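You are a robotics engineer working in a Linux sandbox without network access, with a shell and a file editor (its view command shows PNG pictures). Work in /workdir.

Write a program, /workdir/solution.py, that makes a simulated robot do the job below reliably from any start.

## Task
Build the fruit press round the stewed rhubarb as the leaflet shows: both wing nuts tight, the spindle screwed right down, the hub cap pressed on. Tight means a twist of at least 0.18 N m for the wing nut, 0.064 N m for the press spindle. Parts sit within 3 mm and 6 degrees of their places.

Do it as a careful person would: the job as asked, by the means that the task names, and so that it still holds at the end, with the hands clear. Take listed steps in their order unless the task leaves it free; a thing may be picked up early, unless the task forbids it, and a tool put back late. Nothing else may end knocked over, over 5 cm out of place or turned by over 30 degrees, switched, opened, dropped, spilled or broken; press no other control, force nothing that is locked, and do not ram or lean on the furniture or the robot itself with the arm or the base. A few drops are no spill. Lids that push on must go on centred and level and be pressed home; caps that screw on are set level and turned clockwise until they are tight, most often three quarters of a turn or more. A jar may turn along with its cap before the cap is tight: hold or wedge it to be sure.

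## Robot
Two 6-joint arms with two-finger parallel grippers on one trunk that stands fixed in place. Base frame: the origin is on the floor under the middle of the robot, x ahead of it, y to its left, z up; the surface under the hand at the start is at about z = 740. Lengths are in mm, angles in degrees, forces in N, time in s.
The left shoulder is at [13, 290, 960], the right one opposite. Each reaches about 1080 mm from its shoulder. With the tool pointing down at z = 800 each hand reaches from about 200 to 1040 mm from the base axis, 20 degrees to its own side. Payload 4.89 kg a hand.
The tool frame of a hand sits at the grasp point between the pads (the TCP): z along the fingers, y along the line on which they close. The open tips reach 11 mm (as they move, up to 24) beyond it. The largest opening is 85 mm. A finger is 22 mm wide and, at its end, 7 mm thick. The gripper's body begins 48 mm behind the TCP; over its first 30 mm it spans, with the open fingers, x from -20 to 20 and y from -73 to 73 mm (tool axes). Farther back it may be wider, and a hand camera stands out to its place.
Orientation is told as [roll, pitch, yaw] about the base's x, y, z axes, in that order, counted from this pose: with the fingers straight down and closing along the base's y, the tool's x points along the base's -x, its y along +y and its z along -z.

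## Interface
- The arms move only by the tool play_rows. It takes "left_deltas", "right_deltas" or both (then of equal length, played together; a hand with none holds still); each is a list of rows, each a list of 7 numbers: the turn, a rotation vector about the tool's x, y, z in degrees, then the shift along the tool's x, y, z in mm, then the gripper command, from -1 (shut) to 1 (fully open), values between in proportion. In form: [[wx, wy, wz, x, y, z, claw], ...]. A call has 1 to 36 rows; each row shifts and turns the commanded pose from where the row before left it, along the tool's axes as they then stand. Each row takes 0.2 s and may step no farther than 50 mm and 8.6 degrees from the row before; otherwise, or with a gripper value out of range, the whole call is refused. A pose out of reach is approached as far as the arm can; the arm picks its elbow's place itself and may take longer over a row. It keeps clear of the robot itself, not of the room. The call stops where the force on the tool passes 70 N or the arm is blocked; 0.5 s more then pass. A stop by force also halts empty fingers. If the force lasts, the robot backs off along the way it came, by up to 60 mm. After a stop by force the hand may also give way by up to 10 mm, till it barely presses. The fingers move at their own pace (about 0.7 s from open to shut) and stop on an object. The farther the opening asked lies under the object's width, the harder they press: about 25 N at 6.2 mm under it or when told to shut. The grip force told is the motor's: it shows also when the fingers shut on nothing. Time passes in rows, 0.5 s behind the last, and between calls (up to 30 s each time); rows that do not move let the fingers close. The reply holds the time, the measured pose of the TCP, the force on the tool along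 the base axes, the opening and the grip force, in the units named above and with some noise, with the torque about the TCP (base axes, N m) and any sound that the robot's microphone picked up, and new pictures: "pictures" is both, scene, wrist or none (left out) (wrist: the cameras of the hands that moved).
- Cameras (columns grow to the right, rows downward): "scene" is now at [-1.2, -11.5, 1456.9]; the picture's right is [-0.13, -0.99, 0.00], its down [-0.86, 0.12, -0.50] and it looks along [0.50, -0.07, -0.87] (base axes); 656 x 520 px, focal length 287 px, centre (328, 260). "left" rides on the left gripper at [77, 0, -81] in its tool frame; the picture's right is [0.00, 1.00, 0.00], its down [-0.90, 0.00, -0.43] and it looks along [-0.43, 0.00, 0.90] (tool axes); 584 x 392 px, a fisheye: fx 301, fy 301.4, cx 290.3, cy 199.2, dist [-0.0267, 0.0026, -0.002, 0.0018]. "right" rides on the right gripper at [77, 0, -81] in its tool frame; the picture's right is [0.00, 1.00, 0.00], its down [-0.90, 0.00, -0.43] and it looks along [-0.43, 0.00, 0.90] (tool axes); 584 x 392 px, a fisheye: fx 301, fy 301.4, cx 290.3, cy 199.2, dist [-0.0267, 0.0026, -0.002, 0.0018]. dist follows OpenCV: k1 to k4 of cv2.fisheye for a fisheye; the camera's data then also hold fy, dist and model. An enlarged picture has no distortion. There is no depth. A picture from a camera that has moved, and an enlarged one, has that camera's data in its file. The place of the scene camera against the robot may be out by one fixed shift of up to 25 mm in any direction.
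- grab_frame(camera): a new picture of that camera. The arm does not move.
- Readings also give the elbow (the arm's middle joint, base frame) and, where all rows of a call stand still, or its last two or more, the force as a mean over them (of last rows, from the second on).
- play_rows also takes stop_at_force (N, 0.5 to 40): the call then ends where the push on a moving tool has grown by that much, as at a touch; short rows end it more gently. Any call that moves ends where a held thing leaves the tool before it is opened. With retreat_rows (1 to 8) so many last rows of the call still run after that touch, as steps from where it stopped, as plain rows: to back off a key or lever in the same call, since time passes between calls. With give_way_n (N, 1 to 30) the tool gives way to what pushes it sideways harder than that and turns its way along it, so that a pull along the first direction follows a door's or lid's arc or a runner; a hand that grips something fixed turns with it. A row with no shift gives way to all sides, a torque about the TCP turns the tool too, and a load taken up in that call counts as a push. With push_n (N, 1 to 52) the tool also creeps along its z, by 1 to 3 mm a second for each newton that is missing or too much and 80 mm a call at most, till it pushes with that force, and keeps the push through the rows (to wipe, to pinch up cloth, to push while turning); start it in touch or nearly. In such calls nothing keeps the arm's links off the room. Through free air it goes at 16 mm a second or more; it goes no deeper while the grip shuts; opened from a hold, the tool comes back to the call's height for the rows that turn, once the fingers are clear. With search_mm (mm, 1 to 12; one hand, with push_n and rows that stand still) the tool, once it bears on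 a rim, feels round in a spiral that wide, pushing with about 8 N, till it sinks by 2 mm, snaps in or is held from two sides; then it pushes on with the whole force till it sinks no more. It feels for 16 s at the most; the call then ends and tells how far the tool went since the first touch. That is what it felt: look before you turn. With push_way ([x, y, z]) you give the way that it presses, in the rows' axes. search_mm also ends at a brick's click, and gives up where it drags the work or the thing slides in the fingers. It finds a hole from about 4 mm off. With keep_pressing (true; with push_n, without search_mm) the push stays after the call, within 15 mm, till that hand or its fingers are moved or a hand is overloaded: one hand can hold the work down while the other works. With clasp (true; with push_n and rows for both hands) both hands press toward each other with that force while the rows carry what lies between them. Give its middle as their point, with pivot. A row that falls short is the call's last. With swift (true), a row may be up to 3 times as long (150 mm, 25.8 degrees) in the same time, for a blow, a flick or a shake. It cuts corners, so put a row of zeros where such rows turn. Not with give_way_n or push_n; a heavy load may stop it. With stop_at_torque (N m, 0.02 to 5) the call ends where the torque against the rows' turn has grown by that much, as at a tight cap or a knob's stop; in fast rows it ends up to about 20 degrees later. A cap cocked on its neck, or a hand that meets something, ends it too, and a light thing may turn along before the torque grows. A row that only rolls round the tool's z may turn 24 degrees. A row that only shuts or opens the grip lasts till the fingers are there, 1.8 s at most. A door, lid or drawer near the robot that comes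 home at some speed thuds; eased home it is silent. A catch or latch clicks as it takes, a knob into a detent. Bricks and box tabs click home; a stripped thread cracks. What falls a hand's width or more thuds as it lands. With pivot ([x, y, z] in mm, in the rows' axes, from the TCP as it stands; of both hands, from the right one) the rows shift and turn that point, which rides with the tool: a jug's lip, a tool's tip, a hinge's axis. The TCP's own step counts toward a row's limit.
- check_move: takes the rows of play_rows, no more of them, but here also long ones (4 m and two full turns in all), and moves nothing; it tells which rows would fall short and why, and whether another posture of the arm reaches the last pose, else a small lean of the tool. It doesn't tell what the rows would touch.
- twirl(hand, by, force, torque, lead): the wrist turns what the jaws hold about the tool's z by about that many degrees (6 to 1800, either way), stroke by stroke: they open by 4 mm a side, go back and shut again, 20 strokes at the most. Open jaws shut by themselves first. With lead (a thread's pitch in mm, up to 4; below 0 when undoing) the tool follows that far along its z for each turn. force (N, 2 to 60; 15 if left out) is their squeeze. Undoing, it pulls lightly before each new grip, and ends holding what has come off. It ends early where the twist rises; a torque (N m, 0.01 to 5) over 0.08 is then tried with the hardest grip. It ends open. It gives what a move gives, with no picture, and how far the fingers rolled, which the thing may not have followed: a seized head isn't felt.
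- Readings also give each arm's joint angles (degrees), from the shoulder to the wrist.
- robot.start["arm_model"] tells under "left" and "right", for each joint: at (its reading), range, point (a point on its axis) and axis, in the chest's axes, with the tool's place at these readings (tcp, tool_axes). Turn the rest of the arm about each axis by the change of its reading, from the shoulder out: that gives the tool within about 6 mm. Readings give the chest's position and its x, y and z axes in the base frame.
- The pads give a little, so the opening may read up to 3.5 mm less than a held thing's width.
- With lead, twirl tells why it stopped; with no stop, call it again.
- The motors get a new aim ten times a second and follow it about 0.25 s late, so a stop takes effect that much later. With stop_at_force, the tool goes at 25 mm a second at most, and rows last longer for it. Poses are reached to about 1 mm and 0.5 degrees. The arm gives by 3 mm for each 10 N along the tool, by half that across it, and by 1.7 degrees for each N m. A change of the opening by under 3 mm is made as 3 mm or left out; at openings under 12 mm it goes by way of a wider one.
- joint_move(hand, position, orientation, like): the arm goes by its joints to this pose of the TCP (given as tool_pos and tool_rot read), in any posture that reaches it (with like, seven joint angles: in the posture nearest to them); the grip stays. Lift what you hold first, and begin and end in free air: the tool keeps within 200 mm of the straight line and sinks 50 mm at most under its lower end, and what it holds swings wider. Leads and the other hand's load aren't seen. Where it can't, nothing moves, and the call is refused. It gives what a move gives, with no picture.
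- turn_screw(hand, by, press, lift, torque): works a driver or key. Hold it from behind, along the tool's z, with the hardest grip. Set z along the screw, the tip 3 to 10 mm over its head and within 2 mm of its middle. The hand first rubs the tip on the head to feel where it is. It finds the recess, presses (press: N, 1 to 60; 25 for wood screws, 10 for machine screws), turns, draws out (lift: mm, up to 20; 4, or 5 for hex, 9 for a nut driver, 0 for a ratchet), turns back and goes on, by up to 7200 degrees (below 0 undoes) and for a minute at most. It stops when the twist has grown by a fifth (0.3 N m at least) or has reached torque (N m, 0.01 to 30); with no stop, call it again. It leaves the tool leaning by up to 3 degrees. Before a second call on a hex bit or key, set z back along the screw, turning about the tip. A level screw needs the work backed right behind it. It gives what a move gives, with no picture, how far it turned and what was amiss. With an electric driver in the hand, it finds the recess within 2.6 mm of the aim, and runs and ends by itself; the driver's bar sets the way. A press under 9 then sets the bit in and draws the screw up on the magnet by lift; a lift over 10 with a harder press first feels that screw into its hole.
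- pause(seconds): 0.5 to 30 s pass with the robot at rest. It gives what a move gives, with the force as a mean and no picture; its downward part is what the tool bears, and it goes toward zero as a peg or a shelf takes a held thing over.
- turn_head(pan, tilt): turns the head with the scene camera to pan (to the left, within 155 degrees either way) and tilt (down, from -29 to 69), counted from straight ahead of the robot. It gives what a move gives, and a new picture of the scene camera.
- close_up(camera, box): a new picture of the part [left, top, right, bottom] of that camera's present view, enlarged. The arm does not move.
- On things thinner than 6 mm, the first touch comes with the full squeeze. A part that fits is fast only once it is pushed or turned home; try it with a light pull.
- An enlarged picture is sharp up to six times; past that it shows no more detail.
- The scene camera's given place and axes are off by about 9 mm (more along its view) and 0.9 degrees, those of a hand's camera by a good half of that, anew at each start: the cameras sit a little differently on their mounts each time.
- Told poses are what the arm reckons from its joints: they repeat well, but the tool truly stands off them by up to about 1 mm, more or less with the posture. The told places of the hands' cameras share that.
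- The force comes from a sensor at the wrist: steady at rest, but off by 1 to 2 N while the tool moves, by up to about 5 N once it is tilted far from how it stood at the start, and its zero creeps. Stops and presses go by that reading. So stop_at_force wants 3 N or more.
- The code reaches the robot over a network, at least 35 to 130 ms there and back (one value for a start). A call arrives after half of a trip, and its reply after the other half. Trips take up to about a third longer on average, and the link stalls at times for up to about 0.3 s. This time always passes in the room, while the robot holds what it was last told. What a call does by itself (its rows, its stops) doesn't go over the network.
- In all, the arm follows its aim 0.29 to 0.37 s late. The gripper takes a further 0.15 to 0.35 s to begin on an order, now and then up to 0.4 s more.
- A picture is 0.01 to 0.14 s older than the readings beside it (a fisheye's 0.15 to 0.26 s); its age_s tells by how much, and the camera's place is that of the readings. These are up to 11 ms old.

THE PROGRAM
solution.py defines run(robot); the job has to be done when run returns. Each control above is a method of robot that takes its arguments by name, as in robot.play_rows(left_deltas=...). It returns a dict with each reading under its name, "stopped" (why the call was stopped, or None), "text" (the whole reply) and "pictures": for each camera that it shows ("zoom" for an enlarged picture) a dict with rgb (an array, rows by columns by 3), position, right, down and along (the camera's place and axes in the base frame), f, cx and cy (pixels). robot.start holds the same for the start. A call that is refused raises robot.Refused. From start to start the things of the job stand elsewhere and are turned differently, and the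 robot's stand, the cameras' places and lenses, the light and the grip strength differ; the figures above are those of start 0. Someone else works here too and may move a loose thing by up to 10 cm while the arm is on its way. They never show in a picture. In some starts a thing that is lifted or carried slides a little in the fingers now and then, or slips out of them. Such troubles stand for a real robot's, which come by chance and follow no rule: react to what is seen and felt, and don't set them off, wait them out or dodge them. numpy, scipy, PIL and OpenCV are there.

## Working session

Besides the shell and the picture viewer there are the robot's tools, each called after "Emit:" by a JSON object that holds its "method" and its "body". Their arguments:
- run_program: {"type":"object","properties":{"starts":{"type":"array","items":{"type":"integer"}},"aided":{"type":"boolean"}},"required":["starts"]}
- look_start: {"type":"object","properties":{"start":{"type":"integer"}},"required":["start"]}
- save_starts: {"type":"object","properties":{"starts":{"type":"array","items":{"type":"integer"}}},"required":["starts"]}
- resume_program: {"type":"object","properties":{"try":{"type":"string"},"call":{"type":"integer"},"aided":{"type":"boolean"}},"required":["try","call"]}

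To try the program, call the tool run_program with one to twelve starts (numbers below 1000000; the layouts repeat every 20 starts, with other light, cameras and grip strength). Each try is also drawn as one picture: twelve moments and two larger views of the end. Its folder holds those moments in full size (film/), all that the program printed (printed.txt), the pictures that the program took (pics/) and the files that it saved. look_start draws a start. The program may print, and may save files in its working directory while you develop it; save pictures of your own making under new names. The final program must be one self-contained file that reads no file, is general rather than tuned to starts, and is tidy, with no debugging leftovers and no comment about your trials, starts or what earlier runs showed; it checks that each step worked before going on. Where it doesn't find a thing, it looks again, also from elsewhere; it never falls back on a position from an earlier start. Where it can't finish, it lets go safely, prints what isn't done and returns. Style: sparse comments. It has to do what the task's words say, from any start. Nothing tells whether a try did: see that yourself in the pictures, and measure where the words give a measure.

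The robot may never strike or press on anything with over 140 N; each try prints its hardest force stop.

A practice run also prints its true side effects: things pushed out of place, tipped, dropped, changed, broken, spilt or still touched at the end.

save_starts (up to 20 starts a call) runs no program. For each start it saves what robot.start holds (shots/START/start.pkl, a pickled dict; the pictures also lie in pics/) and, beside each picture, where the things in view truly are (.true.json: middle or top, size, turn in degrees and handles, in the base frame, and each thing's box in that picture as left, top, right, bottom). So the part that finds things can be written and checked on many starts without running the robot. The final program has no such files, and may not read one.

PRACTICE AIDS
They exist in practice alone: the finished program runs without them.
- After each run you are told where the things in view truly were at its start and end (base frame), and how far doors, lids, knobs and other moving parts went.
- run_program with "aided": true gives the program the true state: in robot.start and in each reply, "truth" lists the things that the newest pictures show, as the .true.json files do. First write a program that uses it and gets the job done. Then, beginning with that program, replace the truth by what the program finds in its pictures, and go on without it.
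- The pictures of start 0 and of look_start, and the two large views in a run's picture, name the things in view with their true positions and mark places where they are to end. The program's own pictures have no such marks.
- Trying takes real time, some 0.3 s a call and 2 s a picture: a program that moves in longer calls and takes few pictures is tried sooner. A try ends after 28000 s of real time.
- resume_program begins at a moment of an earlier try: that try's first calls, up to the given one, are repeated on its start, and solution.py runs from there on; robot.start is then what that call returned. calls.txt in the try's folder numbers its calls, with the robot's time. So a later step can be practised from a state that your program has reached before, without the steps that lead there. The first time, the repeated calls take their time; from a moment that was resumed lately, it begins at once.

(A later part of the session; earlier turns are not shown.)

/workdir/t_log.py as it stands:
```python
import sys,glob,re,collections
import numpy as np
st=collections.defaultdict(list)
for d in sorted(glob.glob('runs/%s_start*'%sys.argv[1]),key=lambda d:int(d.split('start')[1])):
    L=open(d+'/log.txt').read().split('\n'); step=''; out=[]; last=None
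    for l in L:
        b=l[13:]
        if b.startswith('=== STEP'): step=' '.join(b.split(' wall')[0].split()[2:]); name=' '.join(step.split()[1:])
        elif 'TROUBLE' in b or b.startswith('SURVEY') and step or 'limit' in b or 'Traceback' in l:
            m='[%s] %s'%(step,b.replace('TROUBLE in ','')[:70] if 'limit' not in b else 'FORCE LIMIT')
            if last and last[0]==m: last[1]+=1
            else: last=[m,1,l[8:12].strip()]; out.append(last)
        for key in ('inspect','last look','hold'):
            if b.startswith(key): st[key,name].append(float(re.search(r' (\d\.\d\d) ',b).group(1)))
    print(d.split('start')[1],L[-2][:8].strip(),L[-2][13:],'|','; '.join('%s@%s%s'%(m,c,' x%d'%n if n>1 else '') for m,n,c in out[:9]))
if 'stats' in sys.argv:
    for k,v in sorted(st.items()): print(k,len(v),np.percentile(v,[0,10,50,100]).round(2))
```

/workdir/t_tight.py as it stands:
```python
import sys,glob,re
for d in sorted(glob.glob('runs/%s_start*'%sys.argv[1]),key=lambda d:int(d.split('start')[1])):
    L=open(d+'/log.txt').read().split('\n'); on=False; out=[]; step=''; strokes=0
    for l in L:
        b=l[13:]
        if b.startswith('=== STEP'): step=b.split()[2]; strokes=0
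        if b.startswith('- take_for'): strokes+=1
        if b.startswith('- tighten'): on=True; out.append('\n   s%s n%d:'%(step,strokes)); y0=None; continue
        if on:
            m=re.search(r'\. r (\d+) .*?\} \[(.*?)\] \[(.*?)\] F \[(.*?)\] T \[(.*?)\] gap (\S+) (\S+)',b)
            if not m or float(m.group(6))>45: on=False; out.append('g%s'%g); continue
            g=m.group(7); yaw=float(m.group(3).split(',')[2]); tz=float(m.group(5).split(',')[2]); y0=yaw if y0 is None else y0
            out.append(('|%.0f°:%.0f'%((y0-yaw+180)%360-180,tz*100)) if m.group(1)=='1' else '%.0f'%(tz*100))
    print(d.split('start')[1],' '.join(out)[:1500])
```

Emit:
{"method": "run_program", "body": {"starts": [200,202,211,1094,1042,1057,1091,1007,1062,1067,1034,1020]}}

```text
start 200: the program ran to its end; ended at 1874 s after 1046 calls; force stops 0; side effects: none; picture: runs/034_start200/film.png
truly, at the start (base frame, mm): juice pan middle [315.0, 165.0, 761.0], turned -90.0 degrees; press basket middle [491.0, 153.0, 786.0], turned -136.0 degrees; half-round board middle [305.0, 299.0, 764.0], turned 0.0 degrees; pressing block middle [375.0, -501.0, 755.0], turned -51.0 degrees; spacer collar middle [242.0, -468.0, 761.0], turned -32.0 degrees; thick washer middle [395.0, -230.0, 758.0], turned -90.0 degrees; half-round board middle [503.0, 315.0, 764.0], turned -82.0 degrees; pressing block middle [226.0, -369.0, 759.0], turned 177.0 degrees; spacer collar middle [295.0, -430.0, 761.0], turned 123.0 degrees; thick washer middle [395.0, -290.0, 758.0], turned -90.0 degrees; pressure pad middle [254.0, -248.0, 756.0], turned 121.0 degrees; cross beam middle [500.0, -60.0, 759.0], turned -90.0 degrees; hand wheel middle [485.0, -340.0, 759.0],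 turned -90.0 degrees; wing nut middle [361.0, -373.0, 757.0], turned -136.0 degrees; wing nut middle [400.0, -425.0, 760.0], turned -90.0 degrees; press spindle middle [452.0, -212.0, 763.0], turned 49.0 degrees
truly, at the end (base frame, mm): juice pan middle [340.0, -60.0, 785.0], turned -150.0 degrees; press basket middle [340.0, -60.0, 814.0], turned -150.0 degrees; half-round board middle [363.0, -60.0, 837.0], turned -90.0 degrees; pressing block middle [339.0, -79.0, 863.0], turned 90.0 degrees; spacer collar middle [339.0, -159.0, 887.0], turned 42.0 degrees; thick washer middle [339.0, 40.0, 920.0], turned -60.0 degrees; half-round board middle [316.0, -59.0, 837.0], turned 91.0 degrees; pressing block middle [339.0, -41.0, 863.0], turned -90.0 degrees; spacer collar middle [340.0, 40.0, 887.0], turned -88.0 degrees; thick washer middle [339.0, -159.0, 920.0], turned -57.0 degrees; pressure pad middle [339.0, -60.0, 880.0], turned 61.0 degrees; cross beam middle [340.0, -60.0, 909.0], turned -90.0 degrees; hand wheel middle [341.0, -60.0, 964.0], turned -28.0 degrees; wing nut middle [340.0, 40.0, 933.0], turned 63.0 degrees; wing nut middle [340.0, -160.0, 933.0], turned -141.0 degrees; press spindle middle [340.0, -60.0, 936.0], turned 21.0 degrees

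start 202: the program ran to its end; ended at 1740 s after 997 calls; force stops 0; side effects: none; picture: runs/034_start202/film.png
truly, at the start (base frame, mm): juice pan middle [300.0, 209.0, 761.0], turned -173.0 degrees; press basket middle [480.0, 215.0, 786.0], turned -90.0 degrees; half-round board middle [305.0, 348.0, 764.0], turned 0.0 degrees; pressing block middle [227.0, 9.0, 759.0], turned 3.0 degrees; spacer collar middle [224.0, -323.0, 761.0], turned -37.0 degrees; thick washer middle [395.0, -180.0, 758.0], turned -90.0 degrees; half-round board middle [529.0, 346.0, 764.0], turned -93.0 degrees; pressing block middle [326.0, -281.0, 759.0], turned 178.0 degrees; spacer collar middle [240.0, -373.0, 761.0], turned -123.0 degrees; thick washer middle [395.0, -240.0, 758.0], turned -90.0 degrees; pressure pad middle [367.0, -451.0, 747.0], turned 0.0 degrees; cross beam middle [500.0, -10.0, 759.0], turned -90.0 degrees; hand wheel middle [485.0, -290.0, 759.0], turned -90.0 degrees; wing nut middle [279.0, -248.0, 757.0], turned -12.0 degrees; wing nut middle [292.0, -431.0, 748.0], turned 78.0 degrees; press spindle middle [490.0, -190.0, 797.0], turned -90.0 degrees
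truly, at the end (base frame, mm): juice pan middle [340.0, -10.0, 785.0], turned 151.0 degrees; press basket middle [340.0, -11.0, 814.0], turned -30.0 degrees; half-round board middle [365.0, -10.0, 837.0], turned -90.0 degrees; pressing block middle [340.0, 10.0, 863.0], turned -91.0 degrees; spacer collar middle [340.0, 90.0, 887.0], turned 72.0 degrees; thick washer middle [341.0, 90.0, 920.0], turned -61.0 degrees; half-round board middle [317.0, -10.0, 837.0], turned 90.0 degrees; pressing block middle [339.0, -30.0, 863.0], turned -90.0 degrees; thick washer middle [339.0, -110.0, 920.0], turned -76.0 degrees; pressure pad middle [340.0, -10.0, 880.0], turned 75.0 degrees; cross beam middle [340.0, -10.0, 909.0], turned -90.0 degrees; hand wheel middle [340.0, -10.0, 964.0], turned -30.0 degrees; wing nut middle [340.0, 90.0, 933.0], turned -9.0 degrees; wing nut middle [340.0, -110.0, 933.0], turned 49.0 degrees; press spindle middle [340.0, -10.0, 936.0], turned -46.0 degrees; hub cap middle [340.0, -10.0, 984.0], turned -6.0 degrees

start 211: the program ran to its end; ended at 1787 s after 1000 calls; force stops 0; side effects: none; picture: runs/034_start211/film.png
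truly, at the start (base frame, mm): juice pan middle [315.0, 215.0, 761.0], turned -90.0 degrees; press basket middle [480.0, 215.0, 786.0], turned -90.0 degrees; half-round board middle [286.0, 367.0, 764.0], turned -81.0 degrees; pressing block middle [222.0, -176.0, 759.0], turned 74.0 degrees; spacer collar middle [234.0, -386.0, 761.0], turned -122.0 degrees; thick washer middle [395.0, -180.0, 758.0], turned -90.0 degrees; half-round board middle [435.0, 348.0, 764.0], turned 0.0 degrees; pressing block middle [221.0, -444.0, 750.0], turned -85.0 degrees; spacer collar middle [328.0, -409.0, 761.0], turned -115.0 degrees; thick washer middle [395.0, -240.0, 758.0], turned -90.0 degrees; pressure pad middle [396.0, -432.0, 753.0], turned -25.0 degrees; cross beam middle [500.0, -10.0, 759.0], turned -90.0 degrees; hand wheel middle [485.0, -290.0, 759.0], turned -90.0 degrees; wing nut middle [393.0, -301.0, 757.0], turned 83.0 degrees; wing nut middle [289.0, -414.0, 757.0], turned -74.0 degrees; press spindle middle [450.0, -205.0, 764.0], turned 115.0 degrees
truly, at the end (base frame, mm): juice pan middle [341.0, -10.0, 785.0], turned -150.0 degrees; press basket middle [342.0, -10.0, 814.0], turned -30.0 degrees; half-round board middle [316.0, -11.0, 837.0], turned 90.0 degrees; pressing block middle [340.0, 10.0, 863.0], turned 90.0 degrees; spacer collar middle [340.0, 90.0, 887.0], turned 12.0 degrees; thick washer middle [340.0, 89.0, 920.0], turned -60.0 degrees; half-round board middle [364.0, -11.0, 837.0], turned -90.0 degrees; pressing block middle [341.0, -31.0, 863.0], turned 129.0 degrees; spacer collar middle [340.0, -111.0, 887.0], turned -56.0 degrees; thick washer middle [340.0, -110.0, 920.0], turned -76.0 degrees; pressure pad middle [341.0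, -11.0, 880.0], turned 95.0 degrees; cross beam middle [340.0, -10.0, 909.0], turned -90.0 degrees; hand wheel middle [340.0, -10.0, 964.0], turned -90.0 degrees; wing nut middle [340.0, 90.0, 933.0], turned -10.0 degrees; wing nut middle [340.0, -110.0, 933.0], turned 50.0 degrees; press spindle middle [340.0, -10.0, 936.0], turned 32.0 degrees

start 1094: the program ran to its end; ended at 1823 s after 1051 calls; force stops 0; side effects: none; picture: runs/034_start1094/film.png
truly, at the start (base frame, mm): juice pan middle [365.0, 115.0, 761.0], turned -90.0 degrees; press basket middle [544.0, 125.0, 786.0], turned 20.0 degrees; half-round board middle [355.0, 249.0, 764.0], turned 0.0 degrees; pressing block middle [284.0, -276.0, 759.0], turned 104.0 degrees; spacer collar middle [299.0, -498.0, 761.0], turned 136.0 degrees; thick washer middle [445.0, -280.0, 758.0], turned -90.0 degrees; half-round board middle [485.0, 249.0, 764.0], turned 0.0 degrees; pressing block middle [386.0, -472.0, 759.0], turned 103.0 degrees; spacer collar middle [278.0, -413.0, 761.0], turned 154.0 degrees; thick washer middle [445.0, -340.0, 758.0], turned -90.0 degrees; pressure pad middle [335.0, -407.0, 756.0], turned -90.0 degrees; cross beam middle [550.0, -110.0, 759.0], turned -90.0 degrees; hand wheel middle [535.0, -390.0, 759.0], turned -90.0 degrees; wing nut middle [442.0, -414.0, 757.0], turned 59.0 degrees; wing nut middle [381.0, -533.0, 749.0], turned 18.0 degrees; press spindle middle [495.0, -307.0, 764.0], turned 161.0 degrees
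truly, at the end (base frame, mm): juice pan middle [391.0, -110.0, 785.0], turned -151.0 degrees; press basket middle [391.0, -111.0, 814.0], turned 50.0 degrees; half-round board middle [414.0, -110.0, 837.0], turned -89.0 degrees; pressing block middle [389.0, -89.0, 863.0], turned 88.0 degrees; thick washer middle [390.0, -9.0, 920.0], turned -60.0 degrees; half-round board middle [367.0, -109.0, 837.0], turned 90.0 degrees; pressing block middle [389.0, -130.0, 863.0], turned -90.0 degrees; thick washer middle [390.0, -210.0, 920.0], turned -75.0 degrees; pressure pad middle [390.0, -109.0, 880.0], turned 15.0 degrees; cross beam middle [390.0, -109.0, 909.0], turned -90.0 degrees; hand wheel middle [390.0, -110.0, 964.0], turned -30.0 degrees; wing nut middle [390.0, -10.0, 933.0], turned 57.0 degrees; wing nut middle [390.0, -210.0, 933.0], turned 27.0 degrees; press spindle middle [390.0, -109.0, 936.0], turned 125.0 degrees; hub cap middle [390.0, -109.0, 984.0], turned -94.0 degrees

start 1042: the program ran to its end; ended at 3137 s after 1601 calls; force stops 0; side effects: none; picture: runs/034_start1042/film.png
truly, at the start (base frame, mm): juice pan middle [300.0, 209.0, 761.0], turned -173.0 degrees; press basket middle [480.0, 215.0, 786.0], turned -90.0 degrees; half-round board middle [305.0, 349.0, 764.0], turned 0.0 degrees; pressing block middle [227.0, 9.0, 759.0], turned 3.0 degrees; spacer collar middle [224.0, -323.0, 761.0], turned -37.0 degrees; thick washer middle [395.0, -180.0, 758.0], turned -90.0 degrees; half-round board middle [529.0, 346.0, 764.0], turned -93.0 degrees; pressing block middle [326.0, -281.0, 759.0], turned 178.0 degrees; spacer collar middle [240.0, -373.0, 761.0], turned -123.0 degrees; thick washer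 middle [395.0, -240.0, 758.0], turned -90.0 degrees; pressure pad middle [367.0, -451.0, 747.0], turned 0.0 degrees; cross beam middle [500.0, -10.0, 759.0], turned -90.0 degrees; hand wheel middle [485.0, -290.0, 759.0], turned -90.0 degrees; wing nut middle [279.0, -248.0, 757.0], turned -12.0 degrees; wing nut middle [292.0, -431.0, 748.0], turned 78.0 degrees; press spindle middle [490.0, -190.0, 797.0], turned -90.0 degrees
truly, at the end (base frame, mm): juice pan middle [341.0, -10.0, 785.0], turned 150.0 degrees; press basket middle [342.0, -9.0, 814.0], turned -30.0 degrees; half-round board middle [364.0, -10.0, 837.0], turned -90.0 degrees; pressing block middle [341.0, 10.0, 863.0], turned -90.0 degrees; spacer collar middle [341.0, 91.0, 887.0], turned 25.0 degrees; thick washer middle [341.0, 90.0, 920.0], turned -60.0 degrees; half-round board middle [317.0, -10.0, 837.0], turned 90.0 degrees; pressing block middle [341.0, -29.0, 863.0], turned -90.0 degrees; spacer collar middle [340.0, -109.0, 887.0], turned -32.0 degrees; thick washer middle [340.0, -109.0, 920.0], turned -61.0 degrees; pressure pad middle [340.0, -10.0, 880.0], turned 75.0 degrees; cross beam middle [341.0, -9.0, 909.0], turned -90.0 degrees; hand wheel middle [485.0, -290.0, 759.0], turned -90.0 degrees; wing nut middle [197.0, -169.0, 748.0], turned 44.0 degrees; wing nut middle [340.0, 90.0, 933.0], turned 69.0 degrees; press spindle middle [490.0, -190.0, 797.0], turned -90.0 degrees
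Stopped: looking over the table again does not help
Not fitted: wing nut, spindle, hand wheel, hub cap

start 1057: the program ran to its end; ended at 1813 s after 1052 calls; force stops 0; side effects: none; picture: runs/034_start1057/film.png
truly, at the start (base frame, mm): juice pan middle [465.0, 165.0, 761.0], turned -90.0 degrees; press basket middle [630.0, 165.0, 786.0], turned -90.0 degrees; half-round board middle [455.0, 299.0, 764.0], turned 0.0 degrees; pressing block middle [373.0, -236.0, 759.0], turned -29.0 degrees; spacer collar middle [465.0, -284.0, 761.0], turned -163.0 degrees; thick washer middle [545.0, -230.0, 758.0], turned -90.0 degrees; half-round board middle [599.0, 315.0, 764.0], turned 125.0 degrees; pressing block middle [562.0, -500.0, 750.0], turned -103.0 degrees; spacer collar middle [641.0, -380.0, 761.0], turned 98.0 degrees; thick washer middle [545.0, -290.0, 758.0], turned -90.0 degrees; pressure pad middle [381.0, -327.0, 756.0], turned 114.0 degrees; cross beam middle [650.0, -60.0, 759.0], turned -90.0 degrees; hand wheel middle [427.0, -495.0, 755.0], turned -89.0 degrees; wing nut middle [591.0, -316.0, 757.0], turned 87.0 degrees; wing nut middle [508.0, -339.0, 757.0], turned -76.0 degrees; press spindle middle [650.0, -278.0, 764.0], turned 26.0 degrees
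truly, at the end (base frame, mm): juice pan middle [489.0, -60.0, 785.0], turned -28.0 degrees; press basket middle [491.0, -60.0, 814.0], turned -50.0 degrees; half-round board middle [514.0, -60.0, 837.0], turned -90.0 degrees; pressing block middle [491.0, -40.0, 863.0], turned 90.0 degrees; spacer collar middle [491.0, 40.0, 887.0], turned -133.0 degrees; thick washer middle [490.0, 41.0, 920.0], turned -60.0 degrees; half-round board middle [467.0, -59.0, 837.0], turned 89.0 degrees; pressing block middle [490.0, -80.0, 863.0], turned -90.0 degrees; spacer collar middle [490.0, -160.0, 887.0], turned 135.0 degrees; thick washer middle [490.0, -159.0, 920.0], turned -75.0 degrees; pressure pad middle [491.0, -59.0, 880.0], turned 100.0 degrees; cross beam middle [490.0, -60.0, 909.0], turned -90.0 degrees; hand wheel middle [491.0, -60.0, 964.0], turned -27.0 degrees; wing nut middle [490.0, 40.0, 933.0], turned 52.0 degrees; wing nut middle [490.0, -160.0, 933.0], turned 39.0 degrees; press spindle middle [490.0, -60.0, 936.0], turned -116.0 degrees

start 1091: the program ran to its end; ended at 1946 s after 1077 calls; force stops 0; side effects: none; picture: runs/034_start1091/film.png
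truly, at the start (base frame, mm): juice pan middle [315.0, 215.0, 761.0], turned -90.0 degrees; press basket middle [480.0, 215.0, 786.0], turned -90.0 degrees; half-round board middle [286.0, 367.0, 764.0], turned -81.0 degrees; pressing block middle [222.0, -176.0, 759.0], turned 74.0 degrees; spacer collar middle [234.0, -386.0, 761.0], turned -122.0 degrees; thick washer middle [395.0, -180.0, 758.0], turned -90.0 degrees; half-round board middle [435.0, 348.0, 764.0], turned 0.0 degrees; pressing block middle [221.0, -444.0, 750.0], turned -85.0 degrees; spacer collar middle [328.0, -409.0, 761.0], turned -115.0 degrees; thick washer middle [395.0, -240.0, 758.0], turned -90.0 degrees; pressure pad middle [396.0, -432.0, 753.0], turned -25.0 degrees; cross beam middle [500.0, -10.0, 759.0], turned -90.0 degrees; hand wheel middle [485.0, -290.0, 759.0], turned -90.0 degrees; wing nut middle [393.0, -301.0, 757.0], turned 83.0 degrees; wing nut middle [289.0, -414.0, 757.0], turned -74.0 degrees; press spindle middle [450.0, -205.0, 764.0], turned 115.0 degrees
truly, at the end (base frame, mm): juice pan middle [340.0, -10.0, 785.0], turned -149.0 degrees; press basket middle [341.0, -11.0, 814.0], turned -90.0 degrees; half-round board middle [316.0, -11.0, 837.0], turned 90.0 degrees; pressing block middle [339.0, 10.0, 863.0], turned 89.0 degrees; thick washer middle [340.0, 89.0, 920.0], turned -60.0 degrees; half-round board middle [363.0, -10.0, 837.0], turned -90.0 degrees; pressing block middle [340.0, -30.0, 863.0], turned 140.0 degrees; thick washer middle [339.0, -111.0, 920.0], turned -75.0 degrees; pressure pad middle [339.0, -10.0, 880.0], turned 41.0 degrees; cross beam middle [340.0, -10.0, 909.0], turned -90.0 degrees; hand wheel middle [340.0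, -10.0, 964.0], turned -90.0 degrees; wing nut middle [340.0, 90.0, 933.0], turned -12.0 degrees; wing nut middle [339.0, -110.0, 933.0], turned 51.0 degrees; press spindle middle [340.0, -10.0, 936.0], turned 39.0 degrees; hub cap middle [340.0, -10.0, 984.0], turned 52.0 degrees

start 1007: the program ran to its end; ended at 1806 s after 1008 calls; force stops 0; side effects: none; picture: runs/034_start1007/film.png
truly, at the start (base frame, mm): juice pan middle [303.0, 216.0, 761.0], turned -172.0 degrees; press basket middle [480.0, 215.0, 786.0], turned -90.0 degrees; half-round board middle [382.0, 362.0, 764.0], turned -142.0 degrees; pressing block middle [319.0, -232.0, 759.0], turned 109.0 degrees; spacer collar middle [201.0, -138.0, 750.0], turned -90.0 degrees; thick washer middle [395.0, -180.0, 758.0], turned -90.0 degrees; half-round board middle [493.0, 335.0, 764.0], turned 118.0 degrees; pressing block middle [271.0, -419.0, 759.0], turned -90.0 degrees; spacer collar middle [357.0, -347.0, 761.0], turned 92.0 degrees; thick washer middle [395.0, -240.0, 758.0], turned -90.0 degrees; pressure pad middle [226.0, -256.0, 756.0], turned -155.0 degrees; cross beam middle [504.0, 17.0, 759.0], turned -111.0 degrees; hand wheel middle [514.0, -311.0, 759.0], turned -161.0 degrees; wing nut middle [409.0, -323.0, 757.0], turned -42.0 degrees; wing nut middle [341.0, -444.0, 748.0], turned -90.0 degrees; press spindle middle [482.0, -233.0, 764.0], turned -16.0 degrees
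truly, at the end (base frame, mm): juice pan middle [340.0, -10.0, 785.0], turned 150.0 degrees; press basket middle [340.0, -12.0, 814.0], turned -30.0 degrees; half-round board middle [364.0, -10.0, 837.0], turned -91.0 degrees; pressing block middle [339.0, 10.0, 863.0], turned 90.0 degrees; spacer collar middle [341.0, 89.0, 887.0], turned 24.0 degrees; thick washer middle [340.0, 90.0, 920.0], turned -60.0 degrees; half-round board middle [317.0, -10.0, 837.0], turned 90.0 degrees; pressing block middle [339.0, -31.0, 863.0], turned 90.0 degrees; spacer collar middle [339.0, -111.0, 887.0], turned 137.0 degrees; thick washer middle [339.0, -110.0, 920.0], turned -75.0 degrees; pressure pad middle [340.0, -10.0, 880.0], turned -125.0 degrees; cross beam middle [340.0, -10.0, 909.0], turned -90.0 degrees; hand wheel middle [340.0, -10.0, 964.0], turned -90.0 degrees; wing nut middle [340.0, 90.0, 933.0], turned 72.0 degrees; wing nut middle [340.0, -110.0, 933.0], turned 50.0 degrees; press spindle middle [340.0, -10.0, 936.0], turned -12.0 degrees

start 1062: the program ran to its end; ended at 1718 s after 992 calls; force stops 0; side effects: none; picture: runs/034_start1062/film.png
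truly, at the start (base frame, mm): juice pan middle [300.0, 209.0, 761.0], turned -173.0 degrees; press basket middle [480.0, 215.0, 786.0], turned -90.0 degrees; half-round board middle [305.0, 349.0, 764.0], turned 0.0 degrees; pressing block middle [227.0, 9.0, 759.0], turned 3.0 degrees; spacer collar middle [224.0, -323.0, 761.0], turned -37.0 degrees; thick washer middle [395.0, -180.0, 758.0], turned -90.0 degrees; half-round board middle [529.0, 346.0, 764.0], turned -93.0 degrees; pressing block middle [326.0, -281.0, 759.0], turned 178.0 degrees; spacer collar middle [240.0, -373.0, 761.0], turned -123.0 degrees; thick washer middle [395.0, -240.0, 758.0], turned -90.0 degrees; pressure pad middle [367.0, -451.0, 747.0], turned 0.0 degrees; cross beam middle [500.0, -10.0, 759.0], turned -90.0 degrees; hand wheel middle [485.0, -290.0, 759.0], turned -90.0 degrees; wing nut middle [279.0, -248.0, 757.0], turned -12.0 degrees; wing nut middle [292.0, -431.0, 748.0], turned 78.0 degrees; press spindle middle [490.0, -190.0, 797.0], turned -90.0 degrees
truly, at the end (base frame, mm): juice pan middle [340.0, -11.0, 785.0], turned 151.0 degrees; press basket middle [341.0, -11.0, 814.0], turned -30.0 degrees; half-round board middle [365.0, -12.0, 837.0], turned -90.0 degrees; pressing block middle [341.0, 10.0, 863.0], turned -90.0 degrees; spacer collar middle [340.0, 90.0, 887.0], turned 68.0 degrees; thick washer middle [341.0, 90.0, 920.0], turned -61.0 degrees; half-round board middle [318.0, -11.0, 837.0], turned 91.0 degrees; pressing block middle [340.0, -31.0, 863.0], turned -90.0 degrees; spacer collar middle [340.0, -110.0, 887.0], turned -32.0 degrees; thick washer middle [340.0, -110.0, 920.0], turned -75.0 degrees; pressure pad middle [339.0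, -10.0, 880.0], turned 75.0 degrees; cross beam middle [340.0, -9.0, 909.0], turned -90.0 degrees; hand wheel middle [341.0, -9.0, 964.0], turned -30.0 degrees; wing nut middle [340.0, 90.0, 933.0], turned -10.0 degrees; wing nut middle [340.0, -110.0, 933.0], turned 50.0 degrees; press spindle middle [340.0, -9.0, 936.0], turned -48.0 degrees

start 1067: the program ran to its end; ended at 2004 s after 1127 calls; force stops 0; side effects: none; picture: runs/034_start1067/film.png
truly, at the start (base frame, mm): juice pan middle [303.0, 216.0, 761.0], turned -172.0 degrees; press basket middle [480.0, 215.0, 786.0], turned -90.0 degrees; half-round board middle [382.0, 362.0, 764.0], turned -142.0 degrees; pressing block middle [319.0, -232.0, 759.0], turned 109.0 degrees; spacer collar middle [201.0, -138.0, 750.0], turned -90.0 degrees; thick washer middle [395.0, -180.0, 758.0], turned -90.0 degrees; half-round board middle [493.0, 335.0, 764.0], turned 118.0 degrees; pressing block middle [271.0, -419.0, 759.0], turned -90.0 degrees; spacer collar middle [357.0, -347.0, 761.0], turned 92.0 degrees; thick washer middle [395.0, -240.0, 758.0], turned -90.0 degrees; pressure pad middle [226.0, -256.0, 756.0], turned -155.0 degrees; cross beam middle [504.0, 17.0, 759.0], turned -111.0 degrees; hand wheel middle [514.0, -311.0, 759.0], turned -161.0 degrees; wing nut middle [409.0, -323.0, 757.0], turned -42.0 degrees; wing nut middle [341.0, -444.0, 748.0], turned -90.0 degrees; press spindle middle [482.0, -233.0, 764.0], turned -16.0 degrees
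truly, at the end (base frame, mm): juice pan middle [340.0, -10.0, 785.0], turned 150.0 degrees; press basket middle [342.0, -10.0, 814.0], turned -150.0 degrees; half-round board middle [364.0, -10.0, 837.0], turned -90.0 degrees; pressing block middle [340.0, 11.0, 863.0], turned 90.0 degrees; spacer collar middle [340.0, 90.0, 887.0], turned 49.0 degrees; thick washer middle [340.0, 90.0, 920.0], turned -60.0 degrees; half-round board middle [317.0, -10.0, 837.0], turned 90.0 degrees; pressing block middle [339.0, -29.0, 863.0], turned 90.0 degrees; spacer collar middle [340.0, -109.0, 887.0], turned 137.0 degrees; thick washer middle [340.0, -109.0, 920.0], turned -83.0 degrees; pressure pad middle [340.0, -9.0, 880.0], turned -124.0 degrees; cross beam middle [340.0, -10.0, 909.0], turned -90.0 degrees; hand wheel middle [340.0, -10.0, 964.0], turned -89.0 degrees; wing nut middle [340.0, 90.0, 933.0], turned 70.0 degrees; wing nut middle [340.0, -110.0, 933.0], turned 52.0 degrees; press spindle middle [340.0, -10.0, 936.0], turned 116.0 degrees

start 1034: the program ran to its end; ended at 1884 s after 1074 calls; force stops 0; side effects: none; picture: runs/034_start1034/film.png
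truly, at the start (base frame, mm): juice pan middle [365.0, 115.0, 761.0], turned -90.0 degrees; press basket middle [544.0, 125.0, 786.0], turned 20.0 degrees; half-round board middle [355.0, 249.0, 764.0], turned 0.0 degrees; pressing block middle [284.0, -276.0, 759.0], turned 104.0 degrees; spacer collar middle [299.0, -498.0, 761.0], turned 136.0 degrees; thick washer middle [445.0, -280.0, 758.0], turned -90.0 degrees; half-round board middle [485.0, 249.0, 764.0], turned 0.0 degrees; pressing block middle [386.0, -472.0, 759.0], turned 103.0 degrees; spacer collar middle [278.0, -413.0, 761.0], turned 154.0 degrees; thick washer middle [445.0, -340.0, 758.0], turned -90.0 degrees; pressure pad middle [335.0, -407.0, 756.0], turned -90.0 degrees; cross beam middle [550.0, -110.0, 759.0], turned -90.0 degrees; hand wheel middle [535.0, -390.0, 759.0], turned -90.0 degrees; wing nut middle [442.0, -414.0, 757.0], turned 59.0 degrees; wing nut middle [381.0, -533.0, 749.0], turned 18.0 degrees; press spindle middle [495.0, -307.0, 764.0], turned 161.0 degrees
truly, at the end (base frame, mm): juice pan middle [391.0, -111.0, 785.0], turned -150.0 degrees; press basket middle [391.0, -111.0, 814.0], turned 50.0 degrees; half-round board middle [415.0, -111.0, 837.0], turned -90.0 degrees; pressing block middle [390.0, -90.0, 863.0], turned 90.0 degrees; spacer collar middle [390.0, -210.0, 887.0], turned -90.0 degrees; thick washer middle [390.0, -10.0, 920.0], turned -60.0 degrees; half-round board middle [367.0, -110.0, 837.0], turned 90.0 degrees; pressing block middle [390.0, -130.0, 863.0], turned 90.0 degrees; spacer collar middle [391.0, -10.0, 887.0], turned -12.0 degrees; thick washer middle [389.0, -210.0, 920.0], turned -75.0 degrees; pressure pad middle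 [390.0, -110.0, 880.0], turned 30.0 degrees; cross beam middle [390.0, -109.0, 909.0], turned -90.0 degrees; hand wheel middle [390.0, -110.0, 964.0], turned -90.0 degrees; wing nut middle [390.0, -10.0, 933.0], turned 60.0 degrees; wing nut middle [390.0, -210.0, 933.0], turned 25.0 degrees; press spindle middle [390.0, -109.0, 936.0], turned 112.0 degrees

start 1020: the program ran to its end; ended at 1695 s after 988 calls; force stops 0; side effects: none; picture: runs/034_start1020/film.png
truly, at the start (base frame, mm): juice pan middle [315.0, 165.0, 761.0], turned -90.0 degrees; press basket middle [491.0, 153.0, 786.0], turned -136.0 degrees; half-round board middle [305.0, 299.0, 764.0], turned 0.0 degrees; pressing block middle [375.0, -501.0, 755.0], turned -51.0 degrees; spacer collar middle [242.0, -468.0, 761.0], turned -32.0 degrees; thick washer middle [395.0, -230.0, 758.0], turned -90.0 degrees; half-round board middle [503.0, 315.0, 764.0], turned -82.0 degrees; pressing block middle [226.0, -369.0, 759.0], turned 177.0 degrees; spacer collar middle [295.0, -430.0, 761.0], turned 123.0 degrees; thick washer middle [395.0, -290.0, 758.0], turned -90.0 degrees; pressure pad middle [254.0, -248.0, 756.0], turned 121.0 degrees; cross beam middle [500.0, -60.0, 759.0], turned -90.0 degrees; hand wheel middle [485.0, -340.0, 759.0], turned -90.0 degrees; wing nut middle [361.0, -373.0, 757.0], turned -136.0 degrees; wing nut middle [400.0, -425.0, 760.0], turned -90.0 degrees; press spindle middle [452.0, -212.0, 763.0], turned 49.0 degrees
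truly, at the end (base frame, mm): juice pan middle [340.0, -61.0, 785.0], turned -86.0 degrees; press basket middle [341.0, -60.0, 814.0], turned -91.0 degrees; half-round board middle [364.0, -60.0, 837.0], turned -90.0 degrees; pressing block middle [342.0, -80.0, 863.0], turned 90.0 degrees; spacer collar middle [340.0, -159.0, 887.0], turned -91.0 degrees; thick washer middle [340.0, 40.0, 920.0], turned -61.0 degrees; half-round board middle [317.0, -60.0, 837.0], turned 90.0 degrees; pressing block middle [340.0, -40.0, 863.0], turned -90.0 degrees; spacer collar middle [340.0, 41.0, 887.0], turned -163.0 degrees; thick washer middle [339.0, -160.0, 920.0], turned -75.0 degrees; pressure pad middle [339.0, -59.0, 880.0], turned 136.0 degrees; cross beam middle [341.0, -60.0, 909.0], turned -90.0 degrees; hand wheel middle [340.0, -59.0, 964.0], turned -30.0 degrees; wing nut middle [340.0, 40.0, 933.0], turned 61.0 degrees; wing nut middle [340.0, -160.0, 933.0], turned -144.0 degrees; press spindle middle [341.0, -60.0, 936.0], turned 36.0 degrees
```

```bash
cd /workdir; cat /tmp/sv2.txt | cut -c1-220; python3 t_log.py 034 | cut -c1-700; python3 t_tight.py 034 | grep -A2 -E "^(202|211|1091|1062) " | cut -c1-260
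```

```text
160 (1.2, 1, 0.85) [] | old []
161 (0.85, 1, 1.2) [] | old []
162 (0.55, 0.55, 0.55) [] | old []
164 (1.35, 1.35, 1.3) ['spacer collar off 174 at [ 516. -478.  753.]'] | old ['spacer collar off 174 at [ 516. -478.  752.]']
168 (1.2, 1, 0.85) [] | old []
169 (0.85, 1, 1.2) [] | old []
171 (0.55, 0.55, 0.55) [] | old []
172 (1.35, 1.35, 1.3) [] | old []
173 (1.2, 1, 0.85) [] | old []
175 (0.85, 1, 1.2) [] | old []
176 (0.55, 0.55, 0.55) [] | old ['spacer collar off 112 at [ 378. -480.  751.]']
179 (1.35, 1.35, 1.3) [] | old []
183 (1.2, 1, 0.85) [] | old []
185 (0.85, 1, 1.2) [] | old []
186 (0.55, 0.55, 0.55) [] | old []
187 (1.35, 1.35, 1.3) [] | old []
190 (1.2, 1, 0.85) [] | old []
192 (0.85, 1, 1.2) [] | old []
194 (0.55, 0.55, 0.55) [] | old []
197 (1.35, 1.35, 1.3) [] | old []
198 (1.2, 1, 0.85) [] | old []
199 (0.85, 1, 1.2) [] | old []
212 (0.55, 0.55, 0.55) [] | old []
219 (1.35, 1.35, 1.3) [] | old []
200 1873.9 END done 17 wall 3533 cpu 319 | [2 half-round board] put : stopped in row 10 (left hand): the held thing left the tool; the@141; [2 half-round board] SURVEY@148; [12 wing nut] pick : stopped in row 5 (right hand): the held thing left the tool; th@539; [16 hub cap] SURVEY@974
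202 1739.5 END done 17 wall 3208 cpu 259 | [0 juice pan] pick : the juice pan has moved@70
211 1786.8 END done 17 wall 3235 cpu 250 | 
1007 1806.1 END done 17 wall 3183 cpu 258 | 
1020 1694.5 END done 17 wall 3233 cpu 245 | [0 juice pan] pick : stopped in row 5 (left hand): the held thing left the tool; the@75
1034 1883.5 END done 17 wall 3589 cpu 336 | [12 wing nut] SURVEY@458; [13 wing nut] pick : the fingers missed the wing nut@678
1042 3135.8 END done 13 wall 4830 cpu 1129 | [7 spacer collar] put : stopped in row 11 (right hand): the held thing left the tool; th@303; [7 spacer collar] SURVEY@310; [7 spacer collar] put : stopped in row 5 (right hand): the held thing left the tool; the@353; [12 wing nut] put : stopped in row 9 (left hand): the held thing left the tool; the @541; [12 wing nut] SURVEY@551 x10; [13 wing nut] SURVEY@1144 x5; [13 wing nut] survey : looking over the table again does not help@1308; [13 wing nut] SURVEY@1326; [13 wing nut] survey : looking over the table again does not help@1326
1057 1812.9 END done 17 wall 3457 cpu 299 | [8 spacer collar] pick : the spacer collar has moved@325; [8 spacer collar] SURVEY@331
1062 1718.3 END done 17 wall 3212 cpu 258 | [3 half-round board] pick : the half-round board has moved@163
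1067 2003.8 END done 17 wall 3591 cpu 326 | [12 wing nut] put : stopped in row 19 (right hand): the held thing left the tool; th@465; [12 wing nut] SURVEY@472; [16 hub cap] pick : the hub cap has moved@1048; [16 hub cap] SURVEY@1054
1091 1945.6 END done 17 wall 3713 cpu 303 | [1 basket] put : stopped in row 9 (left hand): the held thing left the tool; the @108; [6 pressure pad] SURVEY@288
1094 1822.7 END done 17 wall 3515 cpu 300 | [7 spacer collar] SURVEY@293
202 
   s12 n11: g0.1 
   s13 n11: -7 |2°:20 14 |5°:23 15 |8°:27 22 |11°:30 22 |14°:35 24 |17°:43 28 |20°:41 34 |23°:53 38 g39.0 
--
211 
   s12 n11: g0.1 
   s13 n11: -13 |2°:14 12 |5°:21 9 |8°:23 21 |11°:28 25 |14°:34 16 |17°:38 18 |20°:45 23 |23°:48 26 g32.3 
--
1062 
   s12 n11: g0.0 
   s13 n11: 2 |3°:18 9 |6°:20 15 |8°:23 14 |11°:25 23 |14°:30 18 |17°:33 29 |20°:45 24 |23°:52 39 g24.6 
--
1091 
   s12 n11: g0.1 
   s13 n11: -2 |3°:15 12 |6°:15 9 |9°:10 7 |12°:10 7 |15°:5 3 |18°:3 -5 |21°:-1 -4 |24°:11 6 |27°:19 16 |30°:21 19 |32°:24 16 |35°:28 18 |38°:34 27 |42°:35 30 |44°:41 23 |47°:41 41 g28.2 
```

```bash
cd /workdir && sed -n '/=== STEP 13/,$p' runs/034_start1042/log.txt | grep -v "      \. \|  found" | head -70 | cut -c1-190
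```

```text
 2245.4 1144 === STEP 13 wing nut wall 3681 cpu 685
 2245.4 1144 SURVEY
 2328.0 1177 inspect wing nut 0.91 [ 189.8 -160.9  748.5] tilt 88.7 yaw 44.1 moved 21.4 163.4 miss 154.2 -192.3 88.7 roll -17
 2328.0 1177 - pick right
 2328.0 1177 plan right pinch [ 0.  0. 17.] facing 1 lean 0 depth 1.3 aside 0 wing nut [380.3 247.  773.1] tilt 180.0 yaw -135.9
 2328.0 1177 plan right pinch [0. 0. 9.] facing 1 lean 12 depth 5 aside 0 wing nut [ 199.  -164.5  768.4] tilt 168.0 yaw -135.5
 2328.0 1178    check: right hand would fall short: row 8, 9, 10 (row 8: the arm would meet the robot's body; short by 20.0 mm and 0.0 degrees; no clear posture reaches the last pose from he
 2328.0 1179    check: right hand would fall short: row 8, 9, 10 (row 8: the arm would meet the robot's body; short by 19.0 mm and 0.0 degrees; no clear posture reaches the last pose from he
 2328.0 1180    check: right hand would fall short: row 8, 9, 10 (row 8: the arm would meet the robot's body; short by 20.0 mm and 0.0 degrees; no clear posture reaches the last pose from he
 2328.0 1180 plan left pinch [ 0.  0. 17.] facing 1 lean 0 depth 1.3 aside 0 wing nut [383.1 257.2 773.1] tilt 180.0 yaw 104.1
 2328.0 1180 plan left pinch [0. 0. 9.] facing 0 lean -12 depth 6 aside -2 wing nut [ 197.5 -166.1  767.8] tilt 168.0 yaw 44.5
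 2342.2 1183    check: left hand would fall short: row 7, 8, 9 (row 7: the arm would meet the robot's body; short by 21.0 mm and 0.0 degrees; no clear posture reaches the last pose from here
 2342.2 1184    check: left hand would fall short: row 7, 8, 9 (row 7: the arm would meet the robot's body; short by 20.0 mm and 0.0 degrees; no clear posture reaches the last pose from here
 2342.2 1185    check: left hand would fall short: row 8, 9, 10 (row 8: the arm would meet the robot's body; short by 21.0 mm and 0.0 degrees; no clear posture reaches the last pose from her
 2342.2 1185 plan left pinch [ 0.  0. 17.] facing 1 lean 0 depth 1.3 aside 0 wing nut [383.  245.4 773.1] tilt 180.0 yaw -105.9
 2342.2 1185 plan left pinch [0. 0. 9.] facing 1 lean 12 depth 6 aside 2 wing nut [ 197.5 -166.1  767.8] tilt 168.0 yaw -135.5
 2342.2 1186    check: left hand would fall short: row 7, 8, 9 (row 7: the arm would meet the robot's body; short by 21.0 mm and 0.0 degrees; no clear posture reaches the last pose from here
 2342.2 1187    check: left hand would fall short: row 7, 8, 9 (row 7: the arm would meet the robot's body; short by 20.0 mm and 0.0 degrees; no clear posture reaches the last pose from here
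 2342.2 1188    check: left hand would fall short: row 8, 9, 10 (row 8: the arm would meet the robot's body; short by 21.0 mm and 0.0 degrees; no clear posture reaches the last pose from her
 2342.2 1188 - nudge left
 2342.2 1188 SURVEY
 2373.9 1210 - recover right
 2415.1 1217 inspect wing nut 0.89 [ 189.5 -161.   748.8] tilt 91.3 yaw 45.4 moved 26.6 161.4 miss 154.4 -192.5 91.2 roll -14
 2415.1 1217 - pick right
 2415.1 1217 plan right pinch [ 0.  0. 17.] facing 1 lean 0 depth 1.3 aside 0 wing nut [380.3 246.1 773.7] tilt 180.0 yaw -134.6
 2415.1 1217 plan right pinch [0. 0. 9.] facing 1 lean 12 depth 5 aside 2 wing nut [ 197.4 -165.9  767.7] tilt 168.0 yaw -134.9
 2415.1 1218    check: right hand would fall short: row 6, 7, 8 (row 6: the arm would meet the robot's body; short by 21.0 mm and 0.0 degrees; no clear posture reaches the last pose from her
 2415.1 1219    check: right hand would fall short: row 6, 7, 8 (row 6: the arm would meet the robot's body; short by 21.0 mm and 0.0 degrees; no clear posture reaches the last pose from her
 2415.1 1220    check: right hand would fall short: row 6, 7, 8 (row 6: the arm would meet the robot's body; short by 21.0 mm and 0.0 degrees; no clear posture reaches the last pose from her
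 2415.1 1220 plan left pinch [ 0.  0. 17.] facing 1 lean 0 depth 1.3 aside 0 wing nut [383.  256.4 773.7] tilt 180.0 yaw 105.4
 2415.1 1220 plan left pinch [0. 0. 9.] facing 0 lean -12 depth 5 aside -2 wing nut [ 197.4 -165.9  767.7] tilt 168.0 yaw 45.1
 2426.5 1223    check: left hand would fall short: row 7, 8, 9 (row 7: the arm would meet the robot's body; short by 23.0 mm and 0.0 degrees; no clear posture reaches the last pose from here
 2426.5 1224    check: left hand would fall short: row 7, 8, 9 (row 7: the arm would meet the robot's body; short by 22.0 mm and 0.0 degrees; no clear posture reaches the last pose from here
 2426.5 1225    check: left hand would fall short: row 8, 9, 10 (row 8: the arm would meet the robot's body; short by 22.0 mm and 0.0 degrees; no clear posture reaches the last pose from her
 2426.5 1225 plan left pinch [ 0.  0. 17.] facing 1 lean 0 depth 1.3 aside 0 wing nut [383.1 244.5 773.7] tilt 180.0 yaw -104.6
 2426.5 1225 plan left pinch [0. 0. 9.] facing 1 lean 12 depth 5 aside 2 wing nut [ 197.4 -165.9  767.7] tilt 168.0 yaw -134.9
 2426.5 1226    check: left hand would fall short: row 7, 8, 9 (row 7: the arm would meet the robot's body; short by 23.0 mm and 0.0 degrees; no clear posture reaches the last pose from here
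 2426.5 1227    check: left hand would fall short: row 7, 8, 9 (row 7: the arm would meet the robot's body; short by 22.0 mm and 0.0 degrees; no clear posture reaches the last pose from here
 2426.5 1228    check: left hand would fall short: row 8, 9, 10 (row 8: the arm would meet the robot's body; short by 22.0 mm and 0.0 degrees; no clear posture reaches the last pose from her
 2426.5 1228 - nudge left
 2426.5 1228 SURVEY
 2457.4 1250 - recover right
 2498.1 1257 inspect wing nut 0.90 [ 189.4 -160.9  748.7] tilt 90.3 yaw 44.1 moved 22.8 95.4 miss 154.6 -192.4 90.3 roll -17
 2498.1 1257 - pick right
 2498.1 1257 plan right pinch [ 0.  0. 17.] facing 1 lean 0 depth 1.3 aside 0 wing nut [380.1 246.7 772.7] tilt 180.0 yaw -135.9
 2498.1 1257 plan right pinch [0. 0. 9.] facing 1 lean 12 depth 5 aside 0 wing nut [ 198.6 -164.6  768.3] tilt 168.0 yaw -136.0
 2498.1 1258    check: right hand would fall short: row 6, 7, 8 (row 6: the arm would meet the robot's body; short by 20.0 mm and 0.0 degrees; no clear posture reaches the last pose from her
 2498.1 1259    check: right hand would fall short: row 6, 7, 8 (row 6: the arm would meet the robot's body; short by 21.0 mm and 0.0 degrees; no clear posture reaches the last pose from her
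 2498.1 1260    check: right hand would fall short: row 6, 7, 8 (row 6: the arm would meet the robot's body; short by 20.0 mm and 0.0 degrees; no clear posture reaches the last pose from her
 2498.1 1260 plan left pinch [ 0.  0. 17.] facing 1 lean 0 depth 1.3 aside 0 wing nut [383.  257.  772.7] tilt 180.0 yaw 104.1
 2498.1 1260 plan left pinch [0. 0. 9.] facing 0 lean -12 depth 5 aside 0 wing nut [ 198.6 -164.6  768.3] tilt 168.0 yaw 44.0
 2509.6 1263    check: left hand would fall short: row 8, 9, 10 (row 8: the arm would meet the robot's body; short by 22.0 mm and 0.0 degrees; no clear posture reaches the last pose from her
 2509.6 1264    check: left hand would fall short: row 8, 9, 10 (row 8: the arm would meet the robot's body; short by 22.0 mm and 0.0 degrees; no clear posture reaches the last pose from her
 2509.6 1265    check: left hand would fall short: row 7, 8, 9 (row 7: the arm would meet the robot's body; short by 21.0 mm and 0.0 degrees; no clear posture reaches the last pose from here
 2509.6 1265 plan left pinch [ 0.  0. 17.] facing 1 lean 0 depth 1.3 aside 0 wing nut [382.8 245.1 772.7] tilt 180.0 yaw -105.9
 2509.6 1265 plan left pinch [0. 0. 9.] facing 1 lean 12 depth 5 aside 0 wing nut [ 198.6 -164.6  768.3] tilt 168.0 yaw -136.0
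 2509.6 1266    check: left hand would fall short: row 7, 8, 9 (row 7: the arm would meet the robot's body; short by 21.0 mm and 0.0 degrees; no clear posture reaches the last pose from here
 2509.6 1267    check: left hand would fall short: row 7, 8, 9 (row 7: the arm would meet the robot's body; short by 22.0 mm and 0.0 degrees; no clear posture reaches the last pose from here
 2509.6 1268    check: left hand would fall short: row 8, 9, 10 (row 8: the arm would meet the robot's body; short by 22.0 mm and 0.0 degrees; no clear posture reaches the last pose from her
 2509.6 1268 - nudge left
 2509.6 1268 SURVEY
 2540.7 1290 - recover right
 2572.6 1297 inspect wing nut 0.80 [ 189.7 -161.   748.6] tilt 89.7 yaw 43.6 moved 20.6 53.9 miss 154.5 -192.4 89.7 roll -18
 2572.6 1297 - pick right
 2572.6 1297 plan right pinch [ 0.  0. 17.] facing 1 lean 0 depth 1.3 aside 0 wing nut [379.8 245.7 772.3] tilt 180.0 yaw -136.4
 2572.6 1297 plan right pinch [0. 0. 9.] facing 1 lean 12 depth 5 aside 2 wing nut [ 197.4 -166.1  768.5] tilt 168.0 yaw -136.3
 2572.6 1298    check: right hand would fall short: row 6, 7, 8 (row 6: the arm would meet the robot's body; short by 21.0 mm and 0.0 degrees; no clear posture reaches the last pose from her
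 2572.6 1299    check: right hand would fall short: row 6, 7, 8 (row 6: the arm would meet the robot's body; short by 20.0 mm and 0.0 degrees; no clear posture reaches the last pose from her
 2572.6 1300    check: right hand would fall short: row 6, 7, 8 (row 6: the arm would meet the robot's body; short by 21.0 mm and 0.0 degrees; no clear posture reaches the last pose from her
 2572.6 1300 plan left pinch [ 0.  0. 17.] facing 1 lean 0 depth 1.3 aside 0 wing nut [382.8 256.  772.3] tilt 180.0 yaw 103.6
```

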